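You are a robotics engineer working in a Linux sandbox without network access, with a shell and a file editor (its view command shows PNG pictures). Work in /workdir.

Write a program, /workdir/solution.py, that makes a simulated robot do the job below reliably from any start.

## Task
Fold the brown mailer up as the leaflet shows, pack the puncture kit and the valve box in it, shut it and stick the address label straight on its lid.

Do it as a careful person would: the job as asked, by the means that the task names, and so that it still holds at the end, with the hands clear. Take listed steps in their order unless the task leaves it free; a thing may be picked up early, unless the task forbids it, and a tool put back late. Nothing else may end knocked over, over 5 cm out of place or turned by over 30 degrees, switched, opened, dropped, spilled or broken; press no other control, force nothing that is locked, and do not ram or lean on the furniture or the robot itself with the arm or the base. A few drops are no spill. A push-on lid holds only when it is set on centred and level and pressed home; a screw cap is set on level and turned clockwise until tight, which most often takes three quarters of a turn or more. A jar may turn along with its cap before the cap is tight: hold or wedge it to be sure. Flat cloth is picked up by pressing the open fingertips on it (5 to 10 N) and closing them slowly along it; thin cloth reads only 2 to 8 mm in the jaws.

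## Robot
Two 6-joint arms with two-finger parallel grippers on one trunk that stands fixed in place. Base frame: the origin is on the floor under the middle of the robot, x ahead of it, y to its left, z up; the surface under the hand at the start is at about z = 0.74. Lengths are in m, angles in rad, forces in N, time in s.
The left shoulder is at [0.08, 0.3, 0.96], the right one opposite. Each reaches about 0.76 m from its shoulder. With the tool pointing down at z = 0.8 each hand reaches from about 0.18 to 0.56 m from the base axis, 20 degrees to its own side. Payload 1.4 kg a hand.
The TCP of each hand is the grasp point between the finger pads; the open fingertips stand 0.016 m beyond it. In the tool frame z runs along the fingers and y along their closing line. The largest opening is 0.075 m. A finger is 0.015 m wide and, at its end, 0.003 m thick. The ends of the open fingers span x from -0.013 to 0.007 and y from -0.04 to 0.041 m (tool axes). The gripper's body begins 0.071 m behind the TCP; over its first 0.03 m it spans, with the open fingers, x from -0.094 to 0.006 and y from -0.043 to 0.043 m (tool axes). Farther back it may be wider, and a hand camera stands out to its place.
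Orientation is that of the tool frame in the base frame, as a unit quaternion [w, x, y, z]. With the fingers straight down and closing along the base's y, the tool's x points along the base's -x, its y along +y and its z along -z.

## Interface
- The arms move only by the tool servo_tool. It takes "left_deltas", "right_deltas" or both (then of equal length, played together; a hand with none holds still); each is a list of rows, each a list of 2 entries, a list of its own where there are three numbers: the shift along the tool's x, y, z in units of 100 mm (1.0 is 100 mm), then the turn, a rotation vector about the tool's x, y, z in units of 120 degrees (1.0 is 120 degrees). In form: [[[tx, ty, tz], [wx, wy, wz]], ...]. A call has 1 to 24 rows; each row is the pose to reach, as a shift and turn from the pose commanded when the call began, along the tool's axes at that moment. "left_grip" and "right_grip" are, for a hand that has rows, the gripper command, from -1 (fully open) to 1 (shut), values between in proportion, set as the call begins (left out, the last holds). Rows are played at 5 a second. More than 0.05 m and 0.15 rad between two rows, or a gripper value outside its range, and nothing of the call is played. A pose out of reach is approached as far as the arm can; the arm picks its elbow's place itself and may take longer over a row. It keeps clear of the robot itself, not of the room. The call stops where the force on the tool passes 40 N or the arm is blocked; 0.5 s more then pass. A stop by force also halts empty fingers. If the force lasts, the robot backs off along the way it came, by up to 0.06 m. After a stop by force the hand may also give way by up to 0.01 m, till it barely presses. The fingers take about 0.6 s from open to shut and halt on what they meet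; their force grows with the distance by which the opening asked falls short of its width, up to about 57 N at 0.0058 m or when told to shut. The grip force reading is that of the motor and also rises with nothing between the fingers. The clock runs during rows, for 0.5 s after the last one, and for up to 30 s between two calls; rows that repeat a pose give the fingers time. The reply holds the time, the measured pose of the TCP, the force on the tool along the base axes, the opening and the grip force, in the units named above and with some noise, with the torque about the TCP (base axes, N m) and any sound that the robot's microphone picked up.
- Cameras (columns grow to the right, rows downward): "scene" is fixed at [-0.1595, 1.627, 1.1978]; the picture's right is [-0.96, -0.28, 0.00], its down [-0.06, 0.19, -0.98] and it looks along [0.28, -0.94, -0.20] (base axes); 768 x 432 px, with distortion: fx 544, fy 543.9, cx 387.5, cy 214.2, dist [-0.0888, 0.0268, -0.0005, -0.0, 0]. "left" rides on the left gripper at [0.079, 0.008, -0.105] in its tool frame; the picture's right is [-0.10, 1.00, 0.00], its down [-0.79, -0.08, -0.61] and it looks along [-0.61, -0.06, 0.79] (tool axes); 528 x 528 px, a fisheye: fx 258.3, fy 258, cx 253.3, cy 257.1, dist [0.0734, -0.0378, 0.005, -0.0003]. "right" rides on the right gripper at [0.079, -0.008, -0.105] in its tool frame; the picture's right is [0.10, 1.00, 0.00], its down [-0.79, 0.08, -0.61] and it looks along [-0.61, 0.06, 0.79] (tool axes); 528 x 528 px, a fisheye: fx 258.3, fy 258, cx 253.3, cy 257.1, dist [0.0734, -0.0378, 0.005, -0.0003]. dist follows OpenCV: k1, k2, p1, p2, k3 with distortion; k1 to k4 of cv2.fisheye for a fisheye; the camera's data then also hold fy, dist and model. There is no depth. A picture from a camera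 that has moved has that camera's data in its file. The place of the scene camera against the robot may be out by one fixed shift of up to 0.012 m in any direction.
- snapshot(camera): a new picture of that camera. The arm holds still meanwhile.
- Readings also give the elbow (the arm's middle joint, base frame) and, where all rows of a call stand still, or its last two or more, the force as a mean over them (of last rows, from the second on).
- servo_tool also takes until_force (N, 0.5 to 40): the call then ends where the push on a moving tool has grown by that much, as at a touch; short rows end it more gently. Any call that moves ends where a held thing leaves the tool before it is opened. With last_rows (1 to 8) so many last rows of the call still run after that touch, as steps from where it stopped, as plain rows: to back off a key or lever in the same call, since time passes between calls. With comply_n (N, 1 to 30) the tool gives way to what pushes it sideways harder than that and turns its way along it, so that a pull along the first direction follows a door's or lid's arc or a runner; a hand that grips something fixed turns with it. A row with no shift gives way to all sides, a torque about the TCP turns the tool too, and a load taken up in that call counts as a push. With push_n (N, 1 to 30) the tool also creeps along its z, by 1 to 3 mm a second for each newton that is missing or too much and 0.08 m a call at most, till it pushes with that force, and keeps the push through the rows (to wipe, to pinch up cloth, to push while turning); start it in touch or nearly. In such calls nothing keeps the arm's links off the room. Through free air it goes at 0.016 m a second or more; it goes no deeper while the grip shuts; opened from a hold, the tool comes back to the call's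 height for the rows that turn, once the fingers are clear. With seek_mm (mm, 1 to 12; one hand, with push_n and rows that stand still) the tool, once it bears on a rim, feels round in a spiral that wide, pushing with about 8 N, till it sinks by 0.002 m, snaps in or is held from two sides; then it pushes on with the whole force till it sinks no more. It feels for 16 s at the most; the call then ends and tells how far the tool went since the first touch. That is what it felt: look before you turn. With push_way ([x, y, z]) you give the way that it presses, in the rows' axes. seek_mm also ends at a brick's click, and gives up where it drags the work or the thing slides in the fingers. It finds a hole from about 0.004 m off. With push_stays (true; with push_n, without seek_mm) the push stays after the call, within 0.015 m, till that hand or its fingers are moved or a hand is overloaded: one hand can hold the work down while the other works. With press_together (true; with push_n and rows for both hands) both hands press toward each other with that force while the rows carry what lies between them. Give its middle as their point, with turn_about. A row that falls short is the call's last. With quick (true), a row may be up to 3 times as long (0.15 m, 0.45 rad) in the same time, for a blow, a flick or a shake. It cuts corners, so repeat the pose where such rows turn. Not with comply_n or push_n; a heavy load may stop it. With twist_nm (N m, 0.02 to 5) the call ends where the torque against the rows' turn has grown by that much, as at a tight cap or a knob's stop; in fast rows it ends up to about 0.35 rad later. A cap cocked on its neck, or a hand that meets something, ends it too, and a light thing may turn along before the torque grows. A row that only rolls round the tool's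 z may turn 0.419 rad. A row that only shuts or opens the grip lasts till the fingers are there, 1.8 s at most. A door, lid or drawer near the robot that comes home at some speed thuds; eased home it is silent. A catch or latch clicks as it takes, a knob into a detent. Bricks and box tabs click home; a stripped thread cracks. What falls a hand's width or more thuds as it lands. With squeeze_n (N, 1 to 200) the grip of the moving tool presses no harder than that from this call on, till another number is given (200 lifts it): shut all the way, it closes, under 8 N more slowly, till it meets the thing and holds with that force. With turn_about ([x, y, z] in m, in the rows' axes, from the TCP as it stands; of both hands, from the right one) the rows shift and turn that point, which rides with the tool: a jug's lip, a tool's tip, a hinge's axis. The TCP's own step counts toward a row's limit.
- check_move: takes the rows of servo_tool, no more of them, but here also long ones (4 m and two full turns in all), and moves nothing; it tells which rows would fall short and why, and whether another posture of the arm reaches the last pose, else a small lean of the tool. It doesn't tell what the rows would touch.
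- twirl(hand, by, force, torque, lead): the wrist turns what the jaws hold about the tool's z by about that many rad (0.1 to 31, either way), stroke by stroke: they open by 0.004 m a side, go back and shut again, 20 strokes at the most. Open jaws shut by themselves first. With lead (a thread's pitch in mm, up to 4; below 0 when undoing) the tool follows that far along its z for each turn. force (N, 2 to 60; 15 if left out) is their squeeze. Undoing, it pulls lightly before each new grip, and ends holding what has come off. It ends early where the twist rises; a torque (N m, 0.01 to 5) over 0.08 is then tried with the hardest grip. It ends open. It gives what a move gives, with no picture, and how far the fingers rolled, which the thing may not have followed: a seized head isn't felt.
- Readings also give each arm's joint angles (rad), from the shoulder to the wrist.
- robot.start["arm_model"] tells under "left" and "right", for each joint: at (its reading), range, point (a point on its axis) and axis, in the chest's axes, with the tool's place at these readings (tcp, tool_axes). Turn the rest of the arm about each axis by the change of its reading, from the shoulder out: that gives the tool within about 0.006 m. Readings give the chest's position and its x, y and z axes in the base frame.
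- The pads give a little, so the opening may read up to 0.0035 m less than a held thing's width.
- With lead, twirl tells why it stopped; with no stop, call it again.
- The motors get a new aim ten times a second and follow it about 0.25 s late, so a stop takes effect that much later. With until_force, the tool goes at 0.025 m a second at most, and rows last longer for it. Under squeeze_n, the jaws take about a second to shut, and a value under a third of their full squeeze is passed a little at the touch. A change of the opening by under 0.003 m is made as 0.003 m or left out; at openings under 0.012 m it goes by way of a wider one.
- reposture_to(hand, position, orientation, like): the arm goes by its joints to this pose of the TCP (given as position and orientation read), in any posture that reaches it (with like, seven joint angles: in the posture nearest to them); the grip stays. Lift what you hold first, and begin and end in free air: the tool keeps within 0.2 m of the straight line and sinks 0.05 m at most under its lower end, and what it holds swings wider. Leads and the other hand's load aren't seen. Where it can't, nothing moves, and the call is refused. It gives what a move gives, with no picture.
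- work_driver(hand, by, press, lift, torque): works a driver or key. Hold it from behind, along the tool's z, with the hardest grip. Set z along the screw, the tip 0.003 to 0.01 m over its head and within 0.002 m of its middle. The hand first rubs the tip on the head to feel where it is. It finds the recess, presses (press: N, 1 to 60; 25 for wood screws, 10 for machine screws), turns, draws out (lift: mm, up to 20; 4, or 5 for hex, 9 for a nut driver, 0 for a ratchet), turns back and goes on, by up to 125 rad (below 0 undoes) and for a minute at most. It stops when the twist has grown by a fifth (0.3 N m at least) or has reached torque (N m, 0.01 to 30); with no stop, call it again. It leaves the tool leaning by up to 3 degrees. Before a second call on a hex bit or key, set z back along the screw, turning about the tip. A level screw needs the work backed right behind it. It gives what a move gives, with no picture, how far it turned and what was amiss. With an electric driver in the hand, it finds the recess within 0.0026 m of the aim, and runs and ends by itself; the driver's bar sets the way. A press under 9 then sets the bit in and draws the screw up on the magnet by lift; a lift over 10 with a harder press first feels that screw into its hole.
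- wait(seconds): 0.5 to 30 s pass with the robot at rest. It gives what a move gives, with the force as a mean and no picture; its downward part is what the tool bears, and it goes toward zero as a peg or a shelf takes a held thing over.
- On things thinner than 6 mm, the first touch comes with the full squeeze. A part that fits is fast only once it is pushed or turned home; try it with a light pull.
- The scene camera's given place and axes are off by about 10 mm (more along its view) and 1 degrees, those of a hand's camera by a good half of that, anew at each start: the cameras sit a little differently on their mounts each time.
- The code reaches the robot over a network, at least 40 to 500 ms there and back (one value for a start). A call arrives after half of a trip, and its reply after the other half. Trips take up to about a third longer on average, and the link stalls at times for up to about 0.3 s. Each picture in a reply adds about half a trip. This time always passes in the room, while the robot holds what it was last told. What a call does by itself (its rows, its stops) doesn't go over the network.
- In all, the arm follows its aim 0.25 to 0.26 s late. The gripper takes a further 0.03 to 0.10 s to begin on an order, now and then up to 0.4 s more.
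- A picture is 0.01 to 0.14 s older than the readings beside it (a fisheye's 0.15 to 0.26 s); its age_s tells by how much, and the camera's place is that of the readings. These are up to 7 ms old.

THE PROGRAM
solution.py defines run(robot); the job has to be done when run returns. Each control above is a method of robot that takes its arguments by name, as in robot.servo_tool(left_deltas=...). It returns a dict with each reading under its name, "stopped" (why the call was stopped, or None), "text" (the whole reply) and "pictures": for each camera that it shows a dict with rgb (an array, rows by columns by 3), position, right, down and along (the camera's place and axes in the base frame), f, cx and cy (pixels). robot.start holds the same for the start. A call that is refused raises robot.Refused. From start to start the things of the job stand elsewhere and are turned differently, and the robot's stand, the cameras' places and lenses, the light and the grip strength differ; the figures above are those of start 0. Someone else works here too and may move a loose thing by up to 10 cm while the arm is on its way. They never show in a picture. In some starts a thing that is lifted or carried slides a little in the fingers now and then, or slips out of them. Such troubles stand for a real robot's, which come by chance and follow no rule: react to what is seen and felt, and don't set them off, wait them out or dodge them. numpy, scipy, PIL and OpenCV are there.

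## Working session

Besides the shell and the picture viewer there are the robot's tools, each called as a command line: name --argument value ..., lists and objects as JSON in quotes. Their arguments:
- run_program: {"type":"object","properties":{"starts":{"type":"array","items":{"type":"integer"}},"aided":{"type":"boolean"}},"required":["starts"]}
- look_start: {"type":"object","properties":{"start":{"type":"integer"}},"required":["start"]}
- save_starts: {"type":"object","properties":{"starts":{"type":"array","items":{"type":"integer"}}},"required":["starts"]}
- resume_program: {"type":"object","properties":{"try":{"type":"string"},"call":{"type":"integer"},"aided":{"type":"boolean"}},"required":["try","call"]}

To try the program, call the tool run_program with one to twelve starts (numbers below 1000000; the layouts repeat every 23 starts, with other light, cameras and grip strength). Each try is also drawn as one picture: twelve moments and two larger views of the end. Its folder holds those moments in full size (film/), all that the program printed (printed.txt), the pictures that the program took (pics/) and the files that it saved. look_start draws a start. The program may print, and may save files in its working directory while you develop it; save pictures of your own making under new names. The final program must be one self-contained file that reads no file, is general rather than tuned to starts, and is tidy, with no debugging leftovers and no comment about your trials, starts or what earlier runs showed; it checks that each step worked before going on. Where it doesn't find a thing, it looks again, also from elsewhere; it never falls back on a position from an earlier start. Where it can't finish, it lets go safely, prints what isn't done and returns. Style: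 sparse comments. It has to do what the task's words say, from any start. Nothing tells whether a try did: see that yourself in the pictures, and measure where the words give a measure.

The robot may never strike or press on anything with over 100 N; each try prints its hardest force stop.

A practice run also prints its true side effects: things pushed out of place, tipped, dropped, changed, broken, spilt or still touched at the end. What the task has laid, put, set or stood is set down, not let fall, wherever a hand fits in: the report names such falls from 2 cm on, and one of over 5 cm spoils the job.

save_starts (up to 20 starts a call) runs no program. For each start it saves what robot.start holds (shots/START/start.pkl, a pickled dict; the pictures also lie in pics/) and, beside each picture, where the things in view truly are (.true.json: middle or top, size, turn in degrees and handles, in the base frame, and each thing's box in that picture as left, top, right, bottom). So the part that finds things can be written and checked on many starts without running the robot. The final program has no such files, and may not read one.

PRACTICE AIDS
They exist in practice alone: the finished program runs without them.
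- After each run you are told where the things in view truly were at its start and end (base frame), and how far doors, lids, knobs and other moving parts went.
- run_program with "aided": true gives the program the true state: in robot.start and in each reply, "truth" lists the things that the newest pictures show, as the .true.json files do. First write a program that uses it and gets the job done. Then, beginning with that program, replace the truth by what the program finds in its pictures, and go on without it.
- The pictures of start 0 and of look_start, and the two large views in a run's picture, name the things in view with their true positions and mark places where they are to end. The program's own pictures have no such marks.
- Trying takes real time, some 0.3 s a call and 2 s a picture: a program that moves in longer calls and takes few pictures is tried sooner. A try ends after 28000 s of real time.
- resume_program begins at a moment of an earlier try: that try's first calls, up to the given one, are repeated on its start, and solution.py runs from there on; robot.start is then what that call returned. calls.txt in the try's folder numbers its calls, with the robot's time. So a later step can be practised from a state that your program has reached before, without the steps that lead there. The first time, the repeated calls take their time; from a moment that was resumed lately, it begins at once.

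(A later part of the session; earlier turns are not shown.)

```bash
cd /workdir/dev && cat p2_eyes.py
```

```text
# ---------------------------------------------------------------- cameras

class View:
    """A hand camera's picture, with its fisheye model and pose."""

    def __init__(self, picture):
        self.p = np.array(picture["position"], float)
        self.R = Rotation.from_matrix(np.array([picture[k] for k in ("right", "down", "along")]).T).as_matrix()
        self.f, self.c = vec(picture["f"], picture["fy"]), vec(picture["cx"], picture["cy"])
        self.k = np.array(picture["dist"], float)
        self.rgb = cv2.GaussianBlur(np.asarray(picture["rgb"], np.float32), (0, 0), 0.7)
        self.light = self.rgb.mean(2)
        self.brown = self.rgb[..., 0] - self.rgb[..., 2]

    def stretch(self, angle):
        s = angle * angle
        return 1 + s * (self.k[0] + s * (self.k[1] + s * (self.k[2] + s * self.k[3])))

    def project(self, points):
        X = (points - self.p) @ self.R
        r = np.maximum(np.hypot(X[..., 0], X[..., 1]), 1e-12)
        angle = np.minimum(np.arctan2(r, X[..., 2]), 1.7)
        return X[..., :2] * (angle * self.stretch(angle) / r)[..., None] * self.f + self.c

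    def rays(self, pixels):
        m = (pixels - self.c) / self.f
        d = np.maximum(norm(m), 1e-9)
        angle = d
        for _ in range(6):
            angle = d / self.stretch(angle)
        return np.concatenate([m * (np.sin(angle) / d)[..., None], np.cos(angle)[..., None]], -1) @ self.R.T

    def on_level(self, pixels, z):
        d = self.rays(pixels)
        return self.p + d * ((z - self.p[2]) / np.minimum(d[..., 2], -1e-3))[..., None]

    def inside(self, pixels):
        size = vec(*self.light.shape[::-1])
        return (norm((pixels - self.c) / self.f) < 1.13) & np.all((pixels > 2) & (pixels < size - 3), -1)

    def hidden(self, points):
        """Whether an arm is in the way."""
        centres, radii = self.arms
        rays = unit(points - self.p)
        along = np.clip(rays @ (centres - self.p).T, 0, norm(points - self.p)[..., None])
        return (norm(centres - self.p) ** 2 - 2 * along * (rays @ (centres - self.p).T) + along ** 2 < radii ** 2).any(-1)

    def sample(self, image, pixels):
        return map_coordinates(image, [pixels[..., 1], pixels[..., 0]], order=1)


# ---------------------------------------------------------------- the mailer's shape

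CARD = 3.0


def blank_panels():
    """name: (parent, point on the crease, its axis, outline), in mm on the flat blank."""
    def both(half):
        return half + [(-x, y) for x, y in half[::-1]]

    panels = {
        "base": (None, None, None, both([(83.2, -61.5), (83.2, 61.5)])),
        "front": ("base", (0, -61.5), (-1, 0), both([(12, -116.5), (80, -116.5), (80, -61.5)])),
        "back": ("base", (0, 61.5), (1, 0), both([(80, 61.5), (80, 116.5)])),
        "lid": ("back", (0, 116.5), (1, 0), both([(72.5, 116.5), (72.5, 236.2)])),
        "tuck": ("lid", (0, 236.2), (1, 0), both([(68, 236.2), (68, 266), (62.3, 278.4), (50, 283.8)])),
    }
    ear = [(80, 64), (136.7, 64), (136.7, 100.5), (111, 112.8), (80, 114.8)]
    sides = {
        "front_ear": ("front", 80, [(x, -y) for x, y in ear[::-1]]),
        "back_ear": ("back", 80, ear),
        "outer": ("base", 83.2, [(83.2, -61.5), (138.3, -61.5), (138.3, 61.5), (83.2, 61.5)]),
        "top": ("outer", 138.3, [(138.3, -59.5), (145.1, -59.2), (145.1, 59.2), (138.3, 59.5)]),
        "inner": ("top", 145.1, [(145.1, -59.2), (198.6, -56.5), (198.6, 56.5), (145.1, 59.2)]),
        "wing": ("lid", 72, [(72, 120), (82, 124), (94, 132.3), (106.8, 149), (117.8, 170), (118, 213), (72, 229.3)]),
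    }
    for s, end in ((1, "_r"), (-1, "_l")):
        for name, (parent, x, outline) in sides.items():
            panels[name + end] = (parent + end * (parent in sides), (s * x, 0), (0, -s),
                                  [(s * x, y) for x, y in outline[::s]])
    return panels


PANELS = blank_panels()
NAMES = list(PANELS)
INDEX = {name: k for k, name in enumerate(NAMES)}
STATE = 2 + len(NAMES)
PARENT = [INDEX.get(PANELS[name][0]) for name in NAMES]
OUTLINES = [np.array(PANELS[name][3]) * MM for name in NAMES]
MOVES_WITH = np.eye(len(NAMES), dtype=bool)
for _k, _parent in enumerate(PARENT[1:], 1):
    MOVES_WITH[_k] |= MOVES_WITH[_parent]
SLOTS = [vec(x, y, 0) * MM for x in (-77.6, 77.6) for y in (-31.5, 31.5)]


def edge_samples():
    panel, points, outward = [], [], []
    for k, outline in enumerate(OUTLINES):
        for a, b in zip(outline, np.roll(outline, -1, 0)):
            notch = NAMES[k] == "front" and abs(a[0] + b[0]) < MM and abs(a[0]) < 20 * MM
            count = 0 if notch else int(norm(b - a) / (5 * MM))
            for t in (np.arange(count) + 0.5) / max(count, 1):
                panel.append(k)
                points.append([*(a + t * (b - a)), 0])
                outward.append(unit(vec(b[1] - a[1], a[0] - b[0], 0)))
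    return np.array(panel), np.array(points), np.array(outward)


EDGE_PANEL, EDGE_POINT, EDGE_OUT = edge_samples()


class Shape:
    """The mailer at state (x, y, yaw, crease angles[, tilt about the back crease]): a pose for the mid-plane of each panel."""

    def __init__(self, state):
        self.state = state
        self.R, self.t = [rz(state[2])], [vec(state[0], state[1], TABLE + CARD / 2 * MM)]
        self.pivot, self.axis = [self.t[0]], [UP]
        if len(state) > STATE:
            hinge, flat = vec(*PANELS["back"][1], 0) * MM, self.R[0]
            self.R[0] = flat @ rx(-state[STATE])
            self.t[0] = self.t[0] + (flat - self.R[0]) @ hinge
        for k, name in enumerate(NAMES[1:], 1):
            R, t = self.R[PARENT[k]], self.t[PARENT[k]]
            point, axis = vec(*PANELS[name][1], 0) * MM, vec(*PANELS[name][2], 0)
            turned = R @ rot(axis * state[2 + k])
            self.R.append(turned)
            self.t.append(t + R @ point - turned @ point)
            self.pivot.append(t + R @ point)
            self.axis.append(R @ axis)
        self.R, self.t, self.pivot, self.axis = map(np.array, (self.R, self.t, self.pivot, self.axis))

    def at(self, name, x, y, z=0.0):
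        return self.t[INDEX[name]] + self.R[INDEX[name]] @ vec(x, y, z) * MM

    def first_hit(self, origin, rays):
        """Distance to, and number of, the first panel on each ray (-1 for none)."""
        best, which = np.full(len(rays), np.inf), np.full(len(rays), -1)
        for k, outline in enumerate(OUTLINES):
            o, d = (origin - self.t[k]) @ self.R[k], rays @ self.R[k]
            reach = -o[2] / np.where(np.abs(d[:, 2]) < 1e-9, 1e-9, d[:, 2])
            hit = o[:2] + reach[:, None] * d[:, :2]
            along = np.roll(outline, -1, 0) - outline
            normal = np.c_[along[:, 1], -along[:, 0]]
            ok = (reach > 0) & (reach < best) & np.all(hit @ normal.T <= (outline * normal).sum(1) + 1e-12, 1)
            best[ok], which[ok] = reach[ok], k
        return best, which

    def edges(self, view):
        """Visible edge points: sample numbers, places, pixels, outward image normals, and the panel behind."""
        R = self.R[EDGE_PANEL]
        points = np.einsum("nij,nj->ni", R, EDGE_POINT) + self.t[EDGE_PANEL]
        out, up = np.einsum("nij,nj->ni", R, EDGE_OUT), R[:, :, 2]
        sight = unit(points - view.p)
        across = unit(np.cross(np.cross(out, up), sight))
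        across *= np.where((across * out).sum(1) < 0, -1, 1)[:, None]
        reach, _ = self.first_hit(view.p, sight)
        seen = reach > norm(points - view.p) - 4 * MM
        points = points + up * np.sign((across * up).sum(1))[:, None] * CARD / 2 * MM
        pixels = view.project(points)
        along = view.project(points + np.cross(out, up) * MM) - pixels
        normal = unit(np.c_[along[:, 1], -along[:, 0]])
        normal *= np.sign(((view.project(points + across * MM) - pixels) * normal).sum(1))[:, None]
        k = np.flatnonzero(seen & view.inside(pixels) & (norm(along) > 0.2))
        behind = self.first_hit(view.p, view.rays(pixels[k] + 2 * normal[k]))[1]
        further = self.first_hit(view.p, view.rays(pixels[k] + 7 * normal[k]))[1]
        return k, points[k], pixels[k], normal[k], np.where(behind < 0, further, behind)

    def motion(self, points, panels):
        """How points on the given panels move with the state."""
        swing = np.cross(self.axis[None], points[:, None] - self.pivot[None]) * MOVES_WITH[panels][..., None]
        return np.concatenate([np.broadcast_to(np.eye(3)[:2], (len(points), 2, 3)), swing], 1)


# ---------------------------------------------------------------- estimating

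CAL = len(CAL_MEAN)
PLAY_SD = vec(1.5, 1.5, 1.5, 2.5, 2.5, 4) * 1e-3


def peak(score, steps):
    """Sub-step place and height of each row's maximum."""
    rows, k = np.arange(len(score)), np.clip(score.argmax(1), 1, score.shape[1] - 2)
    a, b, c = score[rows, k - 1], score[rows, k], score[rows, k + 1]
    return steps[k] + (steps[1] - steps[0]) * np.clip((a - c) / np.minimum(2 * (a - 2 * b + c), -1e-6), -1, 1), b


class Eyes:
    """One Gaussian belief over the mailer's state and both arms' calibration, refined by every picture."""

    def __init__(self, body):
        self.body = body
        self.x = np.r_[np.zeros(STATE), CAL_MEAN, CAL_MEAN]
        self.P = np.diag(np.r_[np.full(STATE, 1e-4), CAL_SD, CAL_SD] ** 2)

    rocked = False

    @property
    def shape(self):
        return Shape(np.r_[self.x[:STATE], self.x[2 + INDEX["back"]]] if self.rocked else self.x[:STATE])

    def cal_slice(self, arm):
        start = STATE + CAL * (arm.side < 0)
        return slice(start, start + CAL)

    def doubt(self, k, sd, value=None):
        self.P[k, :] = self.P[:, k] = 0
        self.P[k, k] = sd ** 2
        if value is not None:
            self.x[k] = value

    def expect(self, sd=8, **angles):
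        for name, angle in angles.items():
            self.doubt(2 + INDEX[name], rad(sd), None if angle is None else rad(angle))

    def moved(self, shift=3 * MM, turn=2, pose=(None,) * 3):
        for k, sd in enumerate((shift, shift, rad(turn))):
            self.doubt(k, sd, pose[k])

    def angle(self, name):
        return deg(self.x[2 + INDEX[name]])

    def view(self, arm, picture=None):
        view = View(picture or self.body.robot.snapshot(camera=arm.name)["pictures"][arm.name])
        R = view.R @ arm.mount[1].T
        view.arm, view.way, view.gap, view.load = arm, arm.way.copy(), arm.gap, arm.load
        view.q = inverse(arm.side, view.p - R @ arm.mount[0], R)
        view.p, view.R = self.camera(view, arm.cal, np.zeros(6))
        centres = np.vstack([balls(a.side, inverse(a.side, *a.pose), a.gap) for a in self.body.arms])
        ahead = norm(centres - view.p) > 0.065
        view.arms = centres[ahead], np.tile(RADII, 2)[ahead] + MM
        return view

    def camera(self, view, cal, play):
        arm = view.arm
        tip, R = forward(arm.side, view.q + arm.slack(view.q, view.way, cal) - FLEX * view.load + play)
        return tip + R @ (arm.mount[0] + cal[18:21]), R @ rot(cal[21:24]) @ arm.mount[1]

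    def camera_motion(self, view):
        """How the camera shifts and turns with the calibration and with the joints' play."""
        points, axes = joint_axes(view.arm.side, view.q)
        joints = np.c_[np.cross(axes, view.p - points), axes].T
        R, none = view.R @ view.arm.mount[1].T, np.zeros((3, 3))
        sag = gravity_torque(view.arm.side, view.q)
        return np.hstack([joints, -joints * sag, -joints * view.way, np.vstack([R, none]), np.vstack([none, R])]), joints

    def outline_matches(self, view, shape, reach):
        """Points of the outline against the background, and the pixels where the picture has them."""
        k, points, pixels, normal, behind = shape.edges(view)
        free = behind < 0
        k, points, pixels, normal = k[free], points[free], pixels[free], normal[free]
        steps = np.arange(-reach - 3, reach + 3.1, 0.5)
        line = pixels[:, None] + normal[:, None] * steps[None, :, None]
        brown, light = view.sample(view.brown, line), view.sample(view.light, line)
        tint = brown / (light + 8)
        card = (tint[:, :-12] > 0.3) & (light[:, :-12] > 45) & (tint[:, 12:] < 0.6 * tint[:, :-12])
        score = np.where(card & (light[:, 12:] > 0.45 * light[:, :-12]), brown[:, 4:-8] - brown[:, 8:-4], 0)
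        offset, height = peak(score * np.exp(-0.5 * (steps[6:-6] / (1.5 * reach)) ** 2), steps[6:-6])
        ok = height > 8
        return EDGE_PANEL[k][ok], points[ok], normal[ok], (pixels + normal * offset[:, None])[ok]

    def fit(self, views, reaches=(12, 8, 5, 3, 3)):
        """Refine the belief so that the model's edges lie on those in the views."""
        n = len(self.x)
        prior = np.r_[self.x, np.zeros(6 * len(views))]
        info = np.diag(np.r_[np.zeros(n), np.tile(PLAY_SD ** -2, len(views))])
        info[:n, :n] = np.linalg.inv(self.P)
        x = prior.copy()

        def place(i, view):
            view.p, view.R = self.camera(view, x[self.cal_slice(view.arm)], x[n + 6 * i:n + 6 * i + 6])

        for reach in reaches:
            shape, found = Shape(x[:STATE]), []
            for i, view in enumerate(views):
                place(i, view)
                panels, points, normal, target = self.outline_matches(view, shape, reach)
                found.append((panels, np.einsum("nji,nj->ni", shape.R[panels], points - shape.t[panels]), normal, target))
            for _ in range(3):
                shape, H, g, errors = Shape(x[:STATE]), info.copy(), info @ (x - prior), []
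                for i, (view, (panels, local, normal, target)) in enumerate(zip(views, found)):
                    place(i, view)
                    points = np.einsum("nij,nj->ni", shape.R[panels], local) + shape.t[panels]
                    error = ((view.project(points) - target) * normal).sum(1)
                    slope = np.stack([((view.project(points + d) - target) * normal).sum(1) - error
                                      for d in np.eye(3) * 1e-5], 1) / 1e-5
                    by_camera = -np.c_[slope, np.cross(points - view.p, slope)]
                    by_cal, by_play = self.camera_motion(view)
                    J = np.zeros((len(points), len(x)))
                    J[:, :STATE] = np.einsum("nkj,nj->nk", shape.motion(points, panels), slope)
                    J[:, self.cal_slice(view.arm)] = by_camera @ by_cal
                    J[:, n + 6 * i:n + 6 * i + 6] = by_camera @ by_play
                    scale = np.hypot(reach / 5, 0.4 * MM * norm(slope))
                    weight = 1 / (1 + (error / scale) ** 2) / (2 * scale) ** 2
                    H += J.T @ (J * weight[:, None])
                    g += J.T @ (weight * error)
                    errors.append(error / scale)
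                x -= np.linalg.solve(H, g)
        for i, view in enumerate(views):
            place(i, view)
        self.x, self.P = x[:n], np.linalg.inv(H)[:n, :n]
        for arm in self.body.arms:
            self.body.rebase(arm, self.x[self.cal_slice(arm)].copy())
        return int((np.abs(np.concatenate(errors)) < 1.5).sum())
```

```bash
cd /workdir/dev && cat p3_room.py p4_plan.py
```

```text
# ---------------------------------------------------------------- keeping clear

# Balls (x, y, z, radius) in mm from the fingertip, in the tool's axes.
FINGER_BALLS = vec((0, 2, -4, 4), (0, 3, -15, 6), (-10, 3, -22, 6), (-2, 6, -32, 8), (-20, 5, -36, 7), (-4, 10, -50, 10),
                   (-22, 9, -52, 9), (-40, 6, -50, 8), (-6, 13, -72, 13), (-30, 13, -72, 13), (-55, 10, -70, 11),
                   (-72, 8, -72, 9), (-87, 6, -76, 7))
BODY_BALLS = vec(*[(x, y, -102, 16) for x in (-79, -56, -32, -9) for y in (-28, 0, 28)],
                 (0, 0, -141, 11), (30, 0, -139, 13), (60, 0, -137, 14), (91, 0, -135, 22),
                 (-44, 0, -135, 29), (-44, 0, -160, 29), (-44, 0, -185, 29))
RADII = np.r_[FINGER_BALLS[:, 3], FINGER_BALLS[:, 3], BODY_BALLS[:, 3], 31, 31, 30, 40, [38] * 5, 50, 30, 20] * MM
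FINGERS = 2 * len(FINGER_BALLS)
LINK = np.arange(len(RADII)) >= FINGERS + len(BODY_BALLS) - 4
# The robot keeps its own links farther apart than it does its hands.
KEEP_OFF = np.r_[0.009 * LINK[:-3], 0.02, 0.025, 0.03]
WIDE = 0.075


def hand_balls(tip, R, gap):
    finger = FINGER_BALLS[:, :3] * MM
    local = np.vstack([finger, finger * vec(1, -1, 1), BODY_BALLS[:, :3] * MM])
    local = local + np.multiply.outer(gap, np.outer(np.repeat([0.5, -0.5, 0], [len(finger)] * 2 + [len(BODY_BALLS)]), (0, 1, 0)))
    return tip[..., None, :] + local @ np.swapaxes(R, -1, -2)


def balls(side, q, gap):
    """Centres of the balls that cover a hand and its forearm."""
    points, axes, R = chain(side, q)
    shoulder, elbow, knuckle, wrist = (points[..., k, None, :] for k in (1, 2, 3, 4))
    motor = wrist + side * axes[..., 4, None, :] * vec([0.04], [0.068]) + 0.1 * (knuckle - wrist)
    bow = np.cross(axes[..., 2, None, :], elbow - knuckle) * vec(0, 0.03, 0.06, 0.06, 0.06, 0.04, 0)[:, None]
    return np.concatenate([hand_balls(points[..., 5, :] + R @ HAND, R, gap), motor, (wrist + knuckle) / 2,
                           knuckle + (elbow - knuckle) * np.linspace(0, 1, 7)[:, None] + bow,
                           elbow + (shoulder - elbow) * vec([0.25], [0.5])], -2)


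class Block:
    """An upright box."""

    def __init__(self, x, y, yaw, size, floor=TABLE):
        self.centre, self.yaw, self.half = vec(x, y, floor + size[2] / 2), yaw, vec(*size) / 2

    def distance(self, points):
        return norm(np.maximum(np.abs((points - self.centre) @ rz(self.yaw)) - self.half, 0))

    @property
    def pose(self):
        return np.r_[self.centre[:2], self.yaw]

    def silhouette(self, eye):
        """Points on the outline as seen from eye, in the block's axes, and the way that each edge runs."""
        facing = (eye - self.centre) @ rz(self.yaw) * vec([1], [-1]) > self.half
        points, ways = [], []
        for k, a, b in product(range(3), (0, 1), (0, 1)):
            i, j = (k + 1) % 3, (k + 2) % 3
            if facing[a, i] != facing[b, j]:
                for t in np.linspace(-0.85, 0.85, int(self.half[k] / (2 * MM))):
                    points.append(np.roll((t, 1 - 2 * a, 1 - 2 * b), k) * self.half)
                    ways.append(np.eye(3)[k])
        return np.array(points), np.array(ways)

    def trace(self, view, image, least, reaches=(26, 16, 10, 6, 4, 3), height_sd=0.3 * MM):
        """Move the block so that its outline lies where the image falls off. Gives the share of it that matches."""
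        start = np.r_[self.centre, self.yaw]
        x, info = start.copy(), np.diag(vec(0.03, 0.03, height_sd, 0.5) ** -2)
        for reach in reaches:
            local, ways = self.silhouette(view.p)

            def pixels(x, ahead=0):
                return view.project(x[:3] + (local + ahead * ways) @ rz(-x[3]))

            normal = unit((pixels(x, MM) - pixels(x)) @ rz(1.571)[:2, :2])
            normal *= np.sign(((pixels(x) - view.project(x[:3])) * normal).sum(1))[:, None]
            steps = np.arange(-reach - 2, reach + 2.1, 0.5)
            line = view.sample(image, pixels(x)[:, None] + normal[:, None] * steps[None, :, None])
            score = (line[:, 1:-5] - line[:, 5:-1]) / 2 + (line[:, :-6] - line[:, 6:]) / 2
            offset, height = peak(score * np.exp(-0.5 * (steps[3:-3] / (1.5 * reach)) ** 2), steps[3:-3])
            target = pixels(x) + normal * offset[:, None]
            seen = view.inside(pixels(x)) & ~view.hidden(x[:3] + local @ rz(-x[3]))
            for _ in range(3):
                error = ((pixels(x) - target) * normal).sum(1)
                J = np.transpose([((pixels(x + d) - target) * normal).sum(1) - error for d in np.eye(4) * 1e-5]) / 1e-5
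                weight = seen * (height > least) / (1 + (4 * error / reach) ** 2) / (reach / 2) ** 2
                x -= np.linalg.solve(info + J.T @ (J * weight[:, None]), info @ (x - start) + J.T @ (weight * error))
            self.centre, self.yaw = x[:3].copy(), x[3]
        return np.mean(seen & (height > least) & (np.abs(error) < 1.3))

    def outline(self):
        steps = np.linspace(-1, 1, 7)
        edge = np.array([(x, y, 0) for x in steps for y in steps if max(abs(x), abs(y)) == 1])
        return self.centre + (edge * self.half) @ rz(-self.yaw)


SHELF = Block(0, 0, 0, (0.3, 0.84, 0.063), 0.83)
SHELF_MARGIN = 0.02


def beyond_outline(k, points):
    along = unit(np.roll(OUTLINES[k], -1, 0) - OUTLINES[k])
    normal = np.c_[along[:, 1], -along[:, 0]]
    return (points @ normal.T - (OUTLINES[k] * normal).sum(1)).max(-1)


def card_distance(shape, points, without=()):
    best = np.full(points.shape[:-1], np.inf)
    for k, name in enumerate(NAMES):
        if name not in without:
            local = (points - shape.t[k]) @ shape.R[k]
            best = np.minimum(best, np.hypot(np.maximum(beyond_outline(k, local[..., :2]), 0), local[..., 2]))
    return best - CARD / 2 * MM


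def apart(a, b):
    """Least room between two arms' balls; b may hold several poses."""
    pad = RADII + KEEP_OFF
    b = b.reshape(-1, 3)
    squares = (a * a).sum(-1)[..., None] + (b * b).sum(-1) - 2 * a @ b.T
    return (np.sqrt(np.maximum(squares, 0)) - pad[:, None] - np.resize(pad, len(b))).min((-1, -2))


class Room:
    """What the arms must stay clear of, and ways round it."""

    def __init__(self, body, eyes):
        self.body, self.eyes = body, eyes
        self.blocks = {}
        self.table = vec((0.2, -0.45), (0.75, 0.5))

    def on_table(self, points):
        """How far the points are inside the part of the table that is known to be clear."""
        return np.minimum(points[..., :2] - self.table[0], self.table[1] - points[..., :2]).min(-1)

    def other(self, arm):
        return self.body.arms[arm.side > 0]

    def standing(self, arm):
        return balls(arm.side, np.array([inverse(arm.side, *pose) for pose in (arm.aim, arm.command)]), arm.gap)

    def free(self, centres, without=()):
        """Room between the balls and everything but the mailer, the other arm and, for fingers, the table."""
        room = SHELF.distance(centres) - SHELF_MARGIN
        room[..., FINGERS:] = np.minimum(room, centres[..., 2] - TABLE)[..., FINGERS:]
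        room[..., 0] = np.minimum(room[..., 0], self.on_table(centres[..., 0, :]) + 0.02 + 10 * np.maximum(centres[..., 0, 2] - TABLE - 8 * MM, 0))
        for name, block in self.blocks.items():
            if name not in without:
                room = np.minimum(room, block.distance(centres))
        return (room - RADII).min(-1)

    def clearance(self, arm, q, gap, without=()):
        centres = balls(arm.side, q, gap)
        near = np.minimum(card_distance(self.eyes.shape, centres, without), centres[..., 2] - TABLE) - RADII
        return np.minimum.reduce([near.min(-1), self.free(centres, without), apart(centres, self.standing(self.other(arm)))])

    def home(self, arm):
        return vec(0.27, 0.34 * arm.side, 0.97), DOWN

    def route(self, arm, goal, gap, without=(), margin=0.018):
        """Joint angles along a short way to the goal that keeps clear; it may be tight only near its ends."""
        side, poses = arm.side, [arm.aim, goal, self.home(arm)]
        for (tip, R), length in product(poses[:2], (0.03, 0.07, 0.13, 0.22)):
            back = unit((foot(side) - tip) * vec(1, 1, 0))
            for way in (UP, -R[:, 2], unit(UP + back), unit(UP - self.eyes.shape.R[0][:, 1])):
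                poses.append((tip + length * way, R))
            poses.append((tip + length * UP + 0.3 * length * back, tool(deg(np.arctan2(-back[1], -back[0])), 25)))
        nodes = np.array([inverse(side, *pose) for pose in poses])
        nodes = np.vstack([nodes[:2], nodes[2:][leeway(nodes[2:]) > 0.03]])
        ends = balls(side, nodes[:2], gap)
        tight = self.clearance(arm, nodes[:2], gap, without) - 1.5 * MM
        marks = balls(side, nodes, gap)[:, [0, FINGERS - 1, FINGERS + 15, -12]]
        lengths = norm(marks[:, None] - marks[None]).max(-1) + 0.02 * norm(nodes[:, None] - nodes[None])

        def steps(i, j):
            return nodes[i] + np.linspace(0, 1, int(lengths[i, j] / 0.008) + 2)[1:, None] * (nodes[j] - nodes[i])

        def lack(i, j):
            q = steps(i, j)
            gone = norm(balls(side, q, gap)[:, None, :FINGERS] - ends[None, :, :FINGERS]).max(-1)
            needed = np.minimum(margin, (tight + 0.12 * gone).min(1))
            return max(0, (needed - self.clearance(arm, q, gap, without)).max())

        queue, reached = [(0, 0, False, [0])], set()
        while True:
            _, cost, checked, way = heappop(queue)
            if way[-1] in reached:
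                continue
            if not checked and len(way) > 1:
                cost += 100 * lack(*way[-2:])
                heappush(queue, (cost + lengths[way[-1], 1], cost, True, way))
                continue
            if way[-1] == 1:
                log("   route", way, "cost %.2f" % cost, "tight", tight * 1e3)  # DEV
                return np.vstack([steps(i, j) for i, j in zip(way, way[1:])])
            reached.add(way[-1])
            for j in set(range(len(nodes))) - reached:
                onward = cost + lengths[way[-1], j] + 0.02
                heappush(queue, (onward + lengths[j, 1], onward, False, way + [j]))

    def go(self, arm, tip, R, gap=None, without=(), speed=0.14):
        """Take the hand to a pose through free air, opening it to gap on the way."""
        way = self.route(arm, (tip, R), arm.gap if gap is None else gap, without)
        self.body.play({arm: list(zip(*forward(arm.side, way)))}, speed, None if gap is None else {arm: 1 - 2 * gap / WIDE})


# ---------------------------------------------------------------- choosing how to do a step

# A fingertip pose in the mailer's frame, with the jaws' gap and the force to exert.
Key = namedtuple("Key", "tip R gap push")
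Plan = namedtuple("Plan", "score arm way seat")
TILTS = np.array([tool(*a) for a in product(range(0, 360, 30), (-20, 0, 20, 40), (-45, -30, -15, 0, 15, 30, 45))])
TURNS = np.arccos(np.clip((np.einsum("aij,bij->ab", TILTS, TILTS) - 1) / 2, -1, 1))
ENOUGH = 0.02


def stacked(keys):
    return Key(*map(np.array, zip(*keys)))


def pick(keys, index):
    return Key(*(a[index] for a in keys))


def placed(key, pose):
    """The key's fingertip pose in the room, for a mailer at pose (x, y, yaw)."""
    turn = rz(pose[..., 2])
    return apply(turn, key.tip) + pose[..., :3] * vec(1, 1, 0) + TABLE * UP, turn @ key.R


def stylus(point, R, push=(0, 0, 0)):
    """The shut fingers with their lowest corner at point (mm)."""
    corner = vec(-6 * np.tanh(20 * R[2, 0]), 0, 0)
    return Key((vec(*point) - R @ corner) * MM, R, 0.0, wrench(push))


def bent(state, **angles):
    state = state.copy()
    for name, angle in angles.items():
        state[2 + INDEX[name]] = rad(angle)
    return state


def local_shape(state):
    return Shape(np.r_[0, 0, 0, state[3:]])


def from_card(centres, states, without=(), skip=0):
    """Room between balls in the mailer's frame and the card in any of the states; skip leaves the fingertips out."""
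    keep = np.flatnonzero((np.arange(centres.shape[-2]) >= FINGERS) | (np.arange(centres.shape[-2]) % (FINGERS // 2) >= skip))
    points = centres[..., keep, :] + TABLE * UP
    near = np.min([card_distance(local_shape(state), points, without) for state in states], 0)
    return (np.minimum(near, points[..., 2] - TABLE) - RADII[keep]).min(-1)


def ease_at(room, arm, keys, pose):
    """The room that an arm has at the keys, and the balls that it fills; those of its links as they are commanded."""
    q = inverse(arm.side, *placed(keys, pose))
    told = q + joint_loads(arm.side, q, keys.push @ rz(-pose[..., 2])) * (1 / STIFFNESS + FLEX)
    centres, as_told = balls(arm.side, q, keys.gap), balls(arm.side, told, keys.gap)
    ease = np.minimum.reduce([0.1 * leeway(q), 0.1 * leeway(told) + 0.01, room.free(centres),
                              (SHELF.distance(as_told) - SHELF_MARGIN - RADII).min(-1)])
    return ease, np.where(LINK[:, None], as_told, centres)


def links_from_card(centres, state, pose):
    return (card_distance(Shape(np.r_[pose[:3], state[3:]]), centres[..., LINK, :]) - RADII[LINK]).min(-1)


class Step:
    """One piece of work: the ways to go about it, the keys of each, and how the other hand may hold the mailer."""
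    hold = None

    def offer(self, ways, keys, states, merit, choices=60):
        """Keep the ways for which the mailer itself leaves most room; each key goes with a state of the mailer."""
        best = np.argsort(-merit)[:choices]
        best = best[merit[best] > 0]
        self.ways, self.keys, self.states, self.merit = [ways[k] for k in best], pick(keys, best), states, merit[best]

    def ease(self, room, arm, keys, pose):
        ease, centres = ease_at(room, arm, keys, pose)
        links = [links_from_card(centres[:, k], state, pose) for k, state in enumerate(self.states)]
        return np.minimum(ease, np.transpose(links)), centres

    def candidates(self, room, arm, pose):
        ease, centres = self.ease(room, arm, self.keys, pose)
        return [(min(e, ENOUGH, m) + 0.1 * (min(e, 0.05) + m), arm, *rest)
                for e, m, *rest in zip(ease.min(1), self.merit, self.ways, centres)]

    def best(self, room, pose):
        found = [way for arm in room.body.arms for way in self.candidates(room, arm, pose)]
        best, seats = Plan(-1, None, None, None), {}
        for score, arm, way, worker in sorted(found, key=lambda f: -f[0])[:10]:
            seat = None
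            if self.hold and score > best.score:
                if arm not in seats:
                    seats[arm] = self.hold.seats(room, room.other(arm), pose, self.states[::2])
                some, ease, centres = seats[arm]
                ease = np.min([ease] + [apart(centres, pose) for pose in worker], 0)
                seat = self.hold.ways[some[ease.argmax()]]
                score = min(score, min(ease.max(), ENOUGH) + 0.2 * ease.max())
            if score > best.score:
                best = Plan(score, arm, way, seat)
        return best


class Hold(Step):
    """Ways for a hand to keep the mailer in place; the last key of each is the one that is held."""

    def seats(self, room, arm, pose, states):
        ease, centres = ease_at(room, arm, self.keys, pose)
        ease = np.minimum(ease.min(1), self.merit)
        some = np.argsort(-ease)[:250]
        links = [links_from_card(centres[some, -1], state, pose) for state in states]
        return some, np.min([ease[some]] + links, 0), centres[some, -1]


# ---------------------------------------------------------------- where to put the mailer

GRID = np.stack(np.meshgrid(np.arange(0.26, 0.63, 0.015), np.arange(-0.24, 0.34, 0.015), rad(np.arange(-180, 180, 7.5)),
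                            indexing="ij"), -1)
CORNERS = vec(*product((-0.083, 0.083), (-0.062, 0.062), [0]))


def wrap(angle):
    return (angle + np.pi) % (2 * np.pi) - np.pi


def between(a, b, count):
    step = b - a
    step[2] = wrap(step[2])
    return a + np.linspace(0, 1, count)[:, None] * step


def travel(a, b):
    return norm((b - a)[..., :2]) + 0.15 * np.abs(wrap((b - a)[..., 2]))


class Floor:
    """The poses to which the mailer, folded as it is, can be slid without meeting anything."""

    def __init__(self, room, state):
        self.room, self.start = room, state[:3]
        shape, cell = Shape(np.r_[0, 0, 0, state[3:]]), 2 * MM
        outside = np.ones((400, 400), np.uint8)
        for R, t, outline in zip(shape.R, shape.t, OUTLINES):
            cv2.fillConvexPoly(outside, np.int32(np.round((outline @ R[:2, :2].T + t[:2]) / cell + 200)), 0)
        self.field, self.cell = cv2.distanceTransform(outside, cv2.DIST_L2, 5) * cell, cell
        self.least = min(0.014, self.clearance(self.start) - 2 * MM)
        self.poses = np.vstack([GRID.reshape(-1, 3), self.start])
        clear = self.clearance(self.poses)
        index = np.arange(len(self.poses) - 1).reshape(GRID.shape[:3])
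        near = np.flatnonzero(travel(self.start, self.poses) < 0.03)
        pairs = [(index[1:], index[:-1]), (index[:, 1:], index[:, :-1]), (index, np.roll(index, 1, 2)),
                 (near, np.full_like(near, len(self.poses) - 1))]
        a, b = (np.concatenate([pair[k].ravel() for pair in pairs]) for k in (0, 1))
        tight = np.minimum(clear[a], clear[b])
        a, b, tight = (v[tight > self.least] for v in (a, b, tight))
        cost = (travel(self.poses[a], self.poses[b]) + 1e-6) * (1 + 200 * np.maximum(0.025 - tight, 0))
        self.cost, self.before = dijkstra(coo_matrix((cost, (a, b)), (len(clear),) * 2), False, len(clear) - 1, True)
        self.cost[clear < 0.014] = np.inf

    def clearance(self, poses):
        points = np.vstack([block.outline() for block in self.room.blocks.values()] + [vec(0.1, 0, 0)])
        local = (points - poses[..., None, :]) @ rz(poses[..., 2])
        cells = np.clip(np.round(local[..., :2] / self.cell + 200).astype(int), 0, 399)
        feet = CORNERS @ rz(-poses[..., 2]) + poses[..., None, :]
        return np.minimum(self.field[cells[..., 1], cells[..., 0]].min(-1), self.room.on_table(feet).min(-1) + 0.015)

    def next_stop(self, goal, most):
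        """The farthest pose on the way to the goal that one straight slide reaches."""
        way = [goal]
        while self.before[way[-1]] >= 0:
            way.append(self.before[way[-1]])
        least = min(self.clearance(self.poses[way]).min(), 0.02) - 3 * MM
        for pose in self.poses[way[:-1]]:
            if travel(self.start, pose) <= most and self.clearance(between(self.start, pose, 15)).min() > least:
                return pose
        return self.poses[way[-2]]

    def place_for(self, options, later=()):
        """The nearest pose at which a step has room, preferably one that suits the later steps too."""
        spots = np.flatnonzero(np.isfinite(self.cost[:-1]) & (np.indices(GRID.shape[:3]).reshape(3, -1) % 2 == 0).all(0))
        poses = self.poses[spots]
        lack = 2 * ENOUGH - options.survey(self.room, poses)
        cost = self.cost[spots] + 40 * lack
        some = np.argsort(cost)[:250]
        for other in later:
            cost[some] += 10 * np.clip(ENOUGH - other.survey(self.room, poses[some]), 0, ENOUGH)
        best = -1, None
        for k in some[np.argsort(cost[some])[:25]]:
            best = max(best, (options.best(self.room, poses[k]).score, spots[k]))
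            if best[0] > ENOUGH:
                break
        return best


PRESS_POINTS = {"base": [(x, y) for x in (-65, 65) for y in (-42, 42)], "front": [(-45, -92), (45, -92)],
                "back": [(-45, 90), (45, 90)], "lid": [(x, y) for x in (-52, 52) for y in (150, 212)],
                "outer_l": [(-115, -35), (-115, 35)], "outer_r": [(115, -35), (115, 35)],
                "inner_l": [(-175, 0)], "inner_r": [(175, 0)]}


def sliders(room, state, goal):
    """A fingertip of each hand on the flat card, to slide it to the goal: their room, and their keys."""
    flat = [name for name in PRESS_POINTS if (np.abs(state[3:][MOVES_WITH[INDEX[name]][1:]]) < rad(12)).all()]
    keys = stacked([stylus((*point, CARD), R, -5 * UP) for name in flat for point in PRESS_POINTS[name] for R in TILTS[TILTS[:, 2, 2] < -0.8]])
    merit = 2 * from_card(hand_balls(*keys[:3]), [state], skip=3)
    poses, found = between(state[:3], goal, 3), []
    for arm in room.body.arms:
        ease, centres = ease_at(room, arm, Key(*(a[:, None] for a in keys)), poses)
        ease = np.minimum(ease.min(1), np.minimum(merit, 0.035)) - 0.02 * keys.R[:, 2, 2] - 0.02
        order = np.argsort(-ease)
        point = order // (TILTS[:, 2, 2] < -0.8).sum()
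        some = np.concatenate([order[point == p][:3] for p in np.unique(point)])
        found.append((some, ease[some], centres[some]))
    (a, ease_a, left), (b, ease_b, right) = found
    lever = norm(keys.tip[a][:, None] - keys.tip[b])
    score = np.minimum(np.minimum.outer(ease_a, ease_b), (lever - 0.13) / 2)
    for j in range(len(b)):
        score[:, j] = np.min([score[:, j]] + [apart(left[:, k], right[j, k]) for k in range(3)], 0)
    i, j = np.unravel_index((score - 0.02 * lever).argmax(), score.shape)
    return score[i, j], [Key(*(v[k] for v in keys)) for k in (a[i], b[j])]
```

```bash
cd /workdir/dev && sed -n 1,330p p5_steps.py
```

```text
# ---------------------------------------------------------------- the steps

def polar(angle):
    return vec(np.cos(rad(angle)), np.sin(rad(angle)))


def chain_end(hinge, lengths, bends):
    """Where a row of panels ends, on its outer face, and the last one's slope; seen along the creases."""
    slopes = np.cumsum(bends)
    return vec(hinge, CARD / 2) + polar(slopes) @ lengths + CARD / 2 * polar(slopes[-1] - 90), slopes[-1]


class Side:
    """Poses for work at one side of the mailer: the jaws close along u, which runs outward; lengths in mm."""

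    def __init__(self, out, flip, along, pitch):
        self.turn, self.flip, self.along, self.pitch = rz(rad(out)), flip, along, pitch

    def key(self, u, z, lean, gap=0, push=(0, 0), finger=1):
        """The end of the outer finger (or, with -1, the inner) at (u, z), the hand leaning outward."""
        R = self.turn @ tool(90 * self.flip, self.pitch, lean * self.flip)
        corner = R @ vec(6 * np.sign(self.pitch), -finger * self.flip * gap / 2, 0) * MM
        tip = self.turn @ vec(u, self.along, z) * MM - corner
        return Key(tip, R, gap * MM, wrench(self.turn @ vec(push[0], 0, push[1]), corner))


def sides(out, alongs, pitches=(-20, -10, 0, 10, 20, 30)):
    return [Side(out, *way) for way in product((1, -1), alongs, pitches)]


def slack(key):
    return key._replace(push=SLACK)


def with_parts(name):
    return [part for part in NAMES if MOVES_WITH[INDEX[part], INDEX[name]]]


class Press(Hold):
    """A fingertip presses on the card."""

    def __init__(self, states, points, force, height=CARD):
        ways = [stylus((*point, height), R, -force * UP) for point in points for R in TILTS]
        keys = pick(stacked(ways), (slice(None), None))
        self.offer(ways, keys, states, 2 * from_card(hand_balls(*keys[:3]), states, skip=3)[:, 0] - MM, len(ways))

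    def take(self, job, arm, seat):
        above = slack(seat)._replace(tip=seat.tip + 10 * MM * UP)
        if job.eyes.rocked:
            job.room.go(arm, *placed(above._replace(tip=seat.tip + 60 * MM * UP), job.state), 0)
            job.follow(arm, [above], 0.03)
            job.eyes.rocked = False
        job.approach(arm, above)
        job.follow(arm, [slack(seat), seat], 0.02)
        job.eyes.moved()

    def release(self, job, arm, seat):
        job.leave(arm, -0.03 * arm.aim[1][:, 2])


class Pinch(Hold):
    """A standing panel is pinched from above; if a wall is named, that is then stood upright."""

    def __init__(self, states, name, points, force=0, wall=None, squeeze=22):
        self.name, self.wall, self.force, self.squeeze = name, wall, force, squeeze
        ways, state = list(product(points, (1, -1), (-55, -45, -30, -15, 0, 15, 30, 45, 55))), states[0]
        upright = self.stood(state, 90)
        keys = stacked([stacked([self.at(way, state, 40, 36), self.at(way, state, 0, 36), self.at(way, upright, press=force)]) for way in ways])
        centres = hand_balls(*keys[:3])
        room = np.minimum(from_card(centres[:, :2], [state], [name], skip=3).min(1), from_card(centres[:, 2], states[1:] + [upright], [name], skip=3))
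        self.offer(ways, keys, [state, state, upright], 2 * room - 1e-4 * np.abs([way[2] for way in ways]), len(ways))

    def stood(self, state, angle):
        return bent(state, **{self.wall: angle}) if self.wall else state

    def at(self, way, state, off=0, gap=CARD, press=0, lift=0):
        (x, y), flip, pitch = way
        shape, along = local_shape(state), rz(rad(pitch)) @ vec(0, -np.sign(y), 0)
        R = shape.R[INDEX[self.name]] @ np.array([np.cross(flip * UP, along), flip * UP, along]).T
        return Key(shape.at(self.name, x, y + off * np.sign(y)) + (lift * MM - TABLE) * UP, R, gap * MM, wrench(-press * UP))

    def grip(self, job, arm, way):
        job.approach(arm, self.at(way, job.state, 40, 36))
        job.follow(arm, [self.at(way, job.state, 0, 36)], 0.04)
        job.body.settle(arm)
        job.squeeze(arm, self.squeeze)
        job.eyes.moved(3 * MM, 3)

    def take(self, job, arm, way, upright=89):
        self.grip(job, arm, way)
        if self.wall:
            angles = np.linspace(job.eyes.angle(self.wall), upright, 3)
            job.follow(arm, [self.at(way, self.stood(job.state, angle), press=3) for angle in angles], 0.03, 1)
            job.eyes.expect(3, **{self.wall: upright})
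        else:
            job.follow(arm, [self.at(way, job.state, press=self.force)], 0.03, 1)

    def release(self, job, arm, way):
        job.follow(arm, [self.at(way, job.state)], 0.03, 1)
        job.unclasp(arm, 40)
        job.follow(arm, [self.at(way, job.state, 45, 40)], 0.05)
        job.eyes.expect(**{self.wall or self.name: None})
        job.eyes.moved(2 * MM, 1)

    def do(self, job, arm, way, seat):
        self.take(job, arm, way, 93)
        job.dwell(2)
        self.release(job, arm, way)


def handle(states, force=0):
    return Pinch(states, "front", [(x, -88) for x in (-45, -25, 0, 25, 45)], force, "front")


class Prise(Step):
    """One fingertip stands on the card while the other, squeezing a flat panel's edge, swings it up till the crease sets."""

    def __init__(self, state, name, out, hinge, length, alongs, angle):
        self.name, self.hinge, self.length, self.angle = name, hinge, length, angle
        self.rest = max(0, deg(state[2 + INDEX[name]]))
        ways = sides(out, alongs, (-10, 0, 10, 20))
        keys = stacked([stacked(self.path(way)[1::3]) for way in ways])
        room = 8 * MM + 2 * from_card(hand_balls(*keys[:3]), [state], with_parts(name), skip=6).min(-1)
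        self.offer(ways, keys, [state] * 4, np.minimum(room, ENOUGH) - 1e-4 * np.abs([way.pitch for way in ways]))

    def path(self, way):
        foot = vec(self.hinge + self.length * np.cos(rad(self.rest)) - 70, CARD)
        key = partial(way.key, lean=2.4, gap=75, finger=-1)
        drop = self.length * np.sin(rad(self.rest))
        keys = [key(foot[0], 13 + drop), key(*foot), key(*foot)._replace(push=wrench(-10 * UP)), key(*foot, push=(0, -28))]
        keys[-1].push[1] *= 0.75
        for angle in np.linspace(self.rest, self.angle, 7):
            span = vec(self.hinge, 0) + self.length * polar(angle) - foot
            lean = np.arcsin(drop / norm(span)) - np.arctan2(span[1], span[0])
            keys.append(way.key(*foot, deg(lean), np.sqrt(span @ span - drop ** 2), (-6, -28), -1))
        return keys

    def do(self, job, arm, way, seat):
        keys = self.path(way)
        job.approach(arm, keys[0])
        job.follow(arm, keys[1:4], 0.02)
        job.follow(arm, keys[3:4], 0.02, 1, squeeze_n=16, rest=6)
        for part in (keys[4:7], keys[7:9], keys[9:]): job.follow(arm, part, 0.01, 1)
        peek()
        job.follow(arm, [keys[-1]._replace(push=keys[-1].push / 3)], 0.02, -1, squeeze_n=200)
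        job.leave(arm)


def finger_skin():
    """Points on a finger, from the end of its gripping face; y runs toward its back."""
    up = np.arange(0, 57, 2.0)
    back, thick = np.interp(up, (0, 22, 36, 56), (5, 16, 27, 56)), np.interp(up, (0, 16, 32, 56), (3, 5.5, 10, 20))
    return np.vstack([np.c_[x, y, -up] for x, share in ((6 + 0 * up, 1), (3 - back / 2, 1), (-back, 0.6)) for y in (0 * up, share * thick)]) * MM


SKIN = finger_skin()


def spring_back(angle):
    return 0.6 * (angle - 12)


def easiest_paths(ease, turning):
    """For each tilt at the middle key: the cost of the easiest run of tilts through all keys, and that run."""
    cost, middle = np.exp(-np.maximum(ease, -0.05) / 0.006), ease.shape[1] // 2
    total, runs = cost[:, middle].copy(), [np.arange(len(ease))]
    for columns in (range(middle), range(ease.shape[1] - 1, middle, -1)):
        so_far, came = 0, []
        for k in columns:
            options = so_far + cost[:, k] + turning
            came.append(options.argmin(1))
            so_far = options.min(1)
        total += so_far
        runs.reverse()
        for step in came[::-1]:
            runs.append(step[runs[-1]])
    return total, np.transpose(runs)


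class Fold(Step):
    """A fingertip pushes a panel round its crease from behind. A route lists (angle, x, y, force), with places on the flat blank."""

    def __init__(self, state, name, touched, routes, seats, press, gap=0.0, dwell=6):
        self.name, self.touched, self.gap, self.dwell = name, touched, gap, dwell
        self.angles = np.linspace(deg(state[2 + INDEX[name]]), routes[0][-1][0], 8)
        self.states = [self.bent(state, angle) for angle in self.angles]
        usable = np.abs(TILTS[:, 2, 1]) > (0.3 if gap else -1)
        turns, self.tilts = TURNS[usable][:, usable], TILTS[usable]
        self.turning = np.where(turns < rad(37), 0.08 * turns, 1e6)
        self.routes = [self.follow(np.transpose([np.interp(self.angles, *np.transpose(route)[[0, k]]) for k in (1, 2, 3)]))
                       for route in routes]
        self.hold = self.holder(seats, press)

    def holder(self, seats, press):
        return Press(self.states, seats, press)

    def bent(self, state, angle):
        return bent(state, **{self.name: angle})

    def leading(self, state, lead):
        return 1 + lead

    def touch(self, shape, point, normal):
        """Where the pushing finger's end is when it bears on the card at or beside the point, and by how much it leads the rest."""
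        R = self.tilts
        lower = -np.sign(R[:, 2, 1] + 1e-9)[:, None] * R[..., 1]
        skin = SKIN[:, :1] * R[:, None, :, 0] + SKIN[:, 1:2] * lower[:, None] + SKIN[:, 2:] * R[:, None, :, 2]
        if not self.gap:
            skin = np.concatenate([skin, skin - 2 * SKIN[:, 1:2] * lower[:, None]], 1)
        upper = np.resize(SKIN[:, 2], skin.shape[1]) < -0.02
        end, lead, some = np.tile(point, (len(R), 1)), np.zeros(len(R)), np.arange(len(R))
        for share in (0.8, 0.8, 0.8, 1):
            depth = np.full(skin[some].shape[:2], -0.03)
            for k in map(INDEX.get, self.touched):
                local = (end[some, None] + skin[some] - shape.t[k]) @ shape.R[k]
                depth = np.maximum(depth, np.where(beyond_outline(k, local[..., :2]) < 0, local[..., 2] + CARD / 2 * MM, -1))
            sunk = np.maximum(depth.max(1), -6 * MM)
            end[some] -= sunk[:, None] * normal
            lead[some] = depth[:, ~upper].max(1) - depth[:, upper].max(1)
            lack = np.maximum(TABLE - end[some, 2] - skin[some, :, 2].min(1), 0)
            end[some] += (share * lack / R[some, 2, 2])[:, None] * R[some, :, 2]
            some = some[lack > 0]
        return end, lower, lead

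    def follow(self, marks):
        """For each tilt of the hand: keys that just touch the card, how well they do, and the way in."""
        R, keys, merit, gap = self.tilts, [], [], np.full(len(self.tilts), self.gap)
        for state, (x, y, force) in zip(self.states, marks):
            shape = local_shape(state)
            k = min(map(INDEX.get, self.touched), key=lambda k: beyond_outline(k, vec(x, y) * MM))
            point, normal = shape.at(NAMES[k], x, y), shape.R[k][:, 2]
            end, lower, lead = self.touch(shape, point, normal)
            tip = end - self.gap / 2 * lower - TABLE * UP
            slant = np.minimum(R[..., 2] @ normal, 0)
            push = force * (1 + slant ** 2)[:, None] * unit(normal - slant[:, None] * R[..., 2])
            keys.append(Key(tip, R, gap, np.stack([push, np.cross(self.gap / 2 * lower, push)], 1)))
            centres = hand_balls(tip, R, gap)
            body = card_distance(shape, centres[:, FINGERS:] + TABLE * UP) - RADII[FINGERS:centres.shape[1]]
            overlap = -beyond_outline(k, ((end - shape.t[k]) @ shape.R[k])[:, :2])
            merit.append(np.min([8 * MM + 2 * from_card(centres, [state], self.touched, skip=3), 4 * MM + 2 * body.min(1),
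                                 0.1 * (slant + 0.95), 8 * MM + 3 * overlap,
                                 0.05 + (end - point) @ normal, self.leading(state, lead)], 0))
            if len(keys) == 1:
                away = tip - 0.012 * (R[..., 2] + normal)
                away[:, 2] = np.maximum(away[:, 2], np.minimum(tip[:, 2] + 8 * MM, 0.025))
        return Key(*(np.swapaxes(a, 0, 1) for a in stacked(keys))), np.transpose(merit), away

    def candidates(self, room, arm, pose):
        found, columns = [], np.arange(len(self.states))
        for keys, merit, away in self.routes:
            ease, centres = self.ease(room, arm, keys, pose)
            ease = np.minimum(ease, merit)
            cost, runs = easiest_paths(np.minimum(ease, 0.03), self.turning)
            for run in runs[np.argsort(cost)[:8]]:
                least = ease[run, columns].min()
                found.append((min(least, ENOUGH) + 0.2 * least - 5e-4 * self.turning[run[1:], run[:-1]].sum() / 0.08,
                              arm, (pick(keys, (run, columns)), away[run[0]]), centres[run, columns]))
        return found

    def do(self, job, arm, way, seat):
        keys = [pick(way[0], k) for k in range(len(self.states))]
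        outside = slack(keys[0])._replace(tip=way[1])
        low = self.gap and keys[0].tip[2] < 0.02
        job.approach(arm, outside)
        if low:
            job.follow(arm, [outside._replace(tip=np.r_[outside.tip[:2], keys[0].tip[2]], push=wrench(-UP))], 0.02)
        job.follow(arm, [keys[0]._replace(push=keys[0].push / 2 - wrench(2 * UP * low))], 0.02)
        job.bear(arm, keys[1:] + keys[-1:])
        job.dwell(self.dwell)
        job.follow(arm, [slack(key) for key, angle in zip(keys, self.angles) if angle > spring_back(self.angles[-1]) - 20][::-1], 0.08)
        job.leave(arm, -0.04 * arm.aim[1][:, 2])


class Tilt(Fold):
    """With the back wall held down, the base is swung up: that opens the way to get behind the wall."""

    def bent(self, state, angle):
        return np.r_[bent(state, back=angle), rad(angle)]


class Ear(Fold):
    """An ear is pushed low down and with the very fingertip, or its wall would bend instead."""

    def __init__(self, state, name):
        self.wall = NAMES[PARENT[INDEX[name]]]
        x, y = 123 * (1 if name.endswith("_r") else -1), 75 * (1 if self.wall == "back" else -1)
        super().__init__(state, name, [name], [[(0, x, y, 1), (80, x, 1.05 * y, 1.3), (150, x, y, 1.5)]], list(product((-45, -20, 0, 20, 45), (-30, 0, 25))), 12, dwell=3)

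    def bent(self, state, angle):
        return bent(state, **{self.name: angle, self.wall: deg(state[2 + INDEX[self.wall]]) - 6 * np.sin(rad(min(angle, 90)))})

    def leading(self, state, lead):
        return np.maximum(0.012 + 2 * lead, 0.009 + 0.2 * lead) + 0.04 * np.sin(state[2 + INDEX[self.name]]) ** 4


class Wing(Fold):
    """A lid wing is pushed round while the other hand pinches the tuck flap."""

    def __init__(self, state, name, angle=158):
        s = 1 if name.endswith("_r") else -1
        super().__init__(state, name, [name], [[(0, s * 106, y, 2.5), (angle, s * 108, y, 3)] for y in (190, 205)], [(s * 25, 250), (s * 45, 250)], 6, dwell=8)

    def holder(self, seats, press):
        return Pinch(self.states[:1], "tuck", seats, press, squeeze=30)


class Roll(Step):
    """The side is swung up by its end; with the jaws astride it, the inner wall is turned down and pinched home."""
    # Outer, top and inner crease angles; the hand's lean; the jaws' gap; the force.
    RISE = ((5, 6, 5, 42, 0, 1), (14, 16, 10, 42, 0, 2), (30, 23, 11, 42, 10, 2), (50, 21, 9, 42, 30, 2), (70, 18, 7, 42, 50, 2),
            (90, 18, 7, 42, 66, 3), (92, 36, 13, 38, 68, 4))
    OVER = ((91, 61, 13, 24, 66, 4), (90, 80, 23, 14, 58, 4), (90, 91, 42, 7, 47, 4), (90, 92, 58, 2, 35, 4), (90, 92, 70, 0, 26, 3))

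    def __init__(self, state, end):
        self.name, parts = "inner" + end, [name + end for name in ("outer", "top", "inner")]
        ways = sides(0 if end == "_r" else 180, (-15, -5, 5), range(-30, 41, 10))
        marks = ((0, 0, 0, 0, 0, 0),) + (self.RISE + self.OVER)[1::2]
        keys = stacked([stacked(self.under(way)[1:2] + [self.at(way, *mark) for mark in marks[1:]]) for way in ways])
        room = 8 * MM + 2 * from_card(hand_balls(*keys[:3]), [state], parts + ["front_ear" + end, "back_ear" + end], skip=6).min(-1)
        states = [bent(state, front=90, **dict(zip(parts, mark))) for mark in marks]
        self.offer(ways, keys, states, np.minimum(room, ENOUGH) - 1e-4 * np.abs([way.pitch for way in ways]))
        self.hold = handle([state] + states, 12)

    def under(self, way):
        return [way.key(214, 12, 38), way.key(210, 1, 38), way.key(188, 1, 38, 0, (-2, -1))]

    def at(self, way, outer, top, inner, lean, gap, force):
        """The inner finger behind the side's end: the edge bears on the finger till the fingertip bears on the card."""
```

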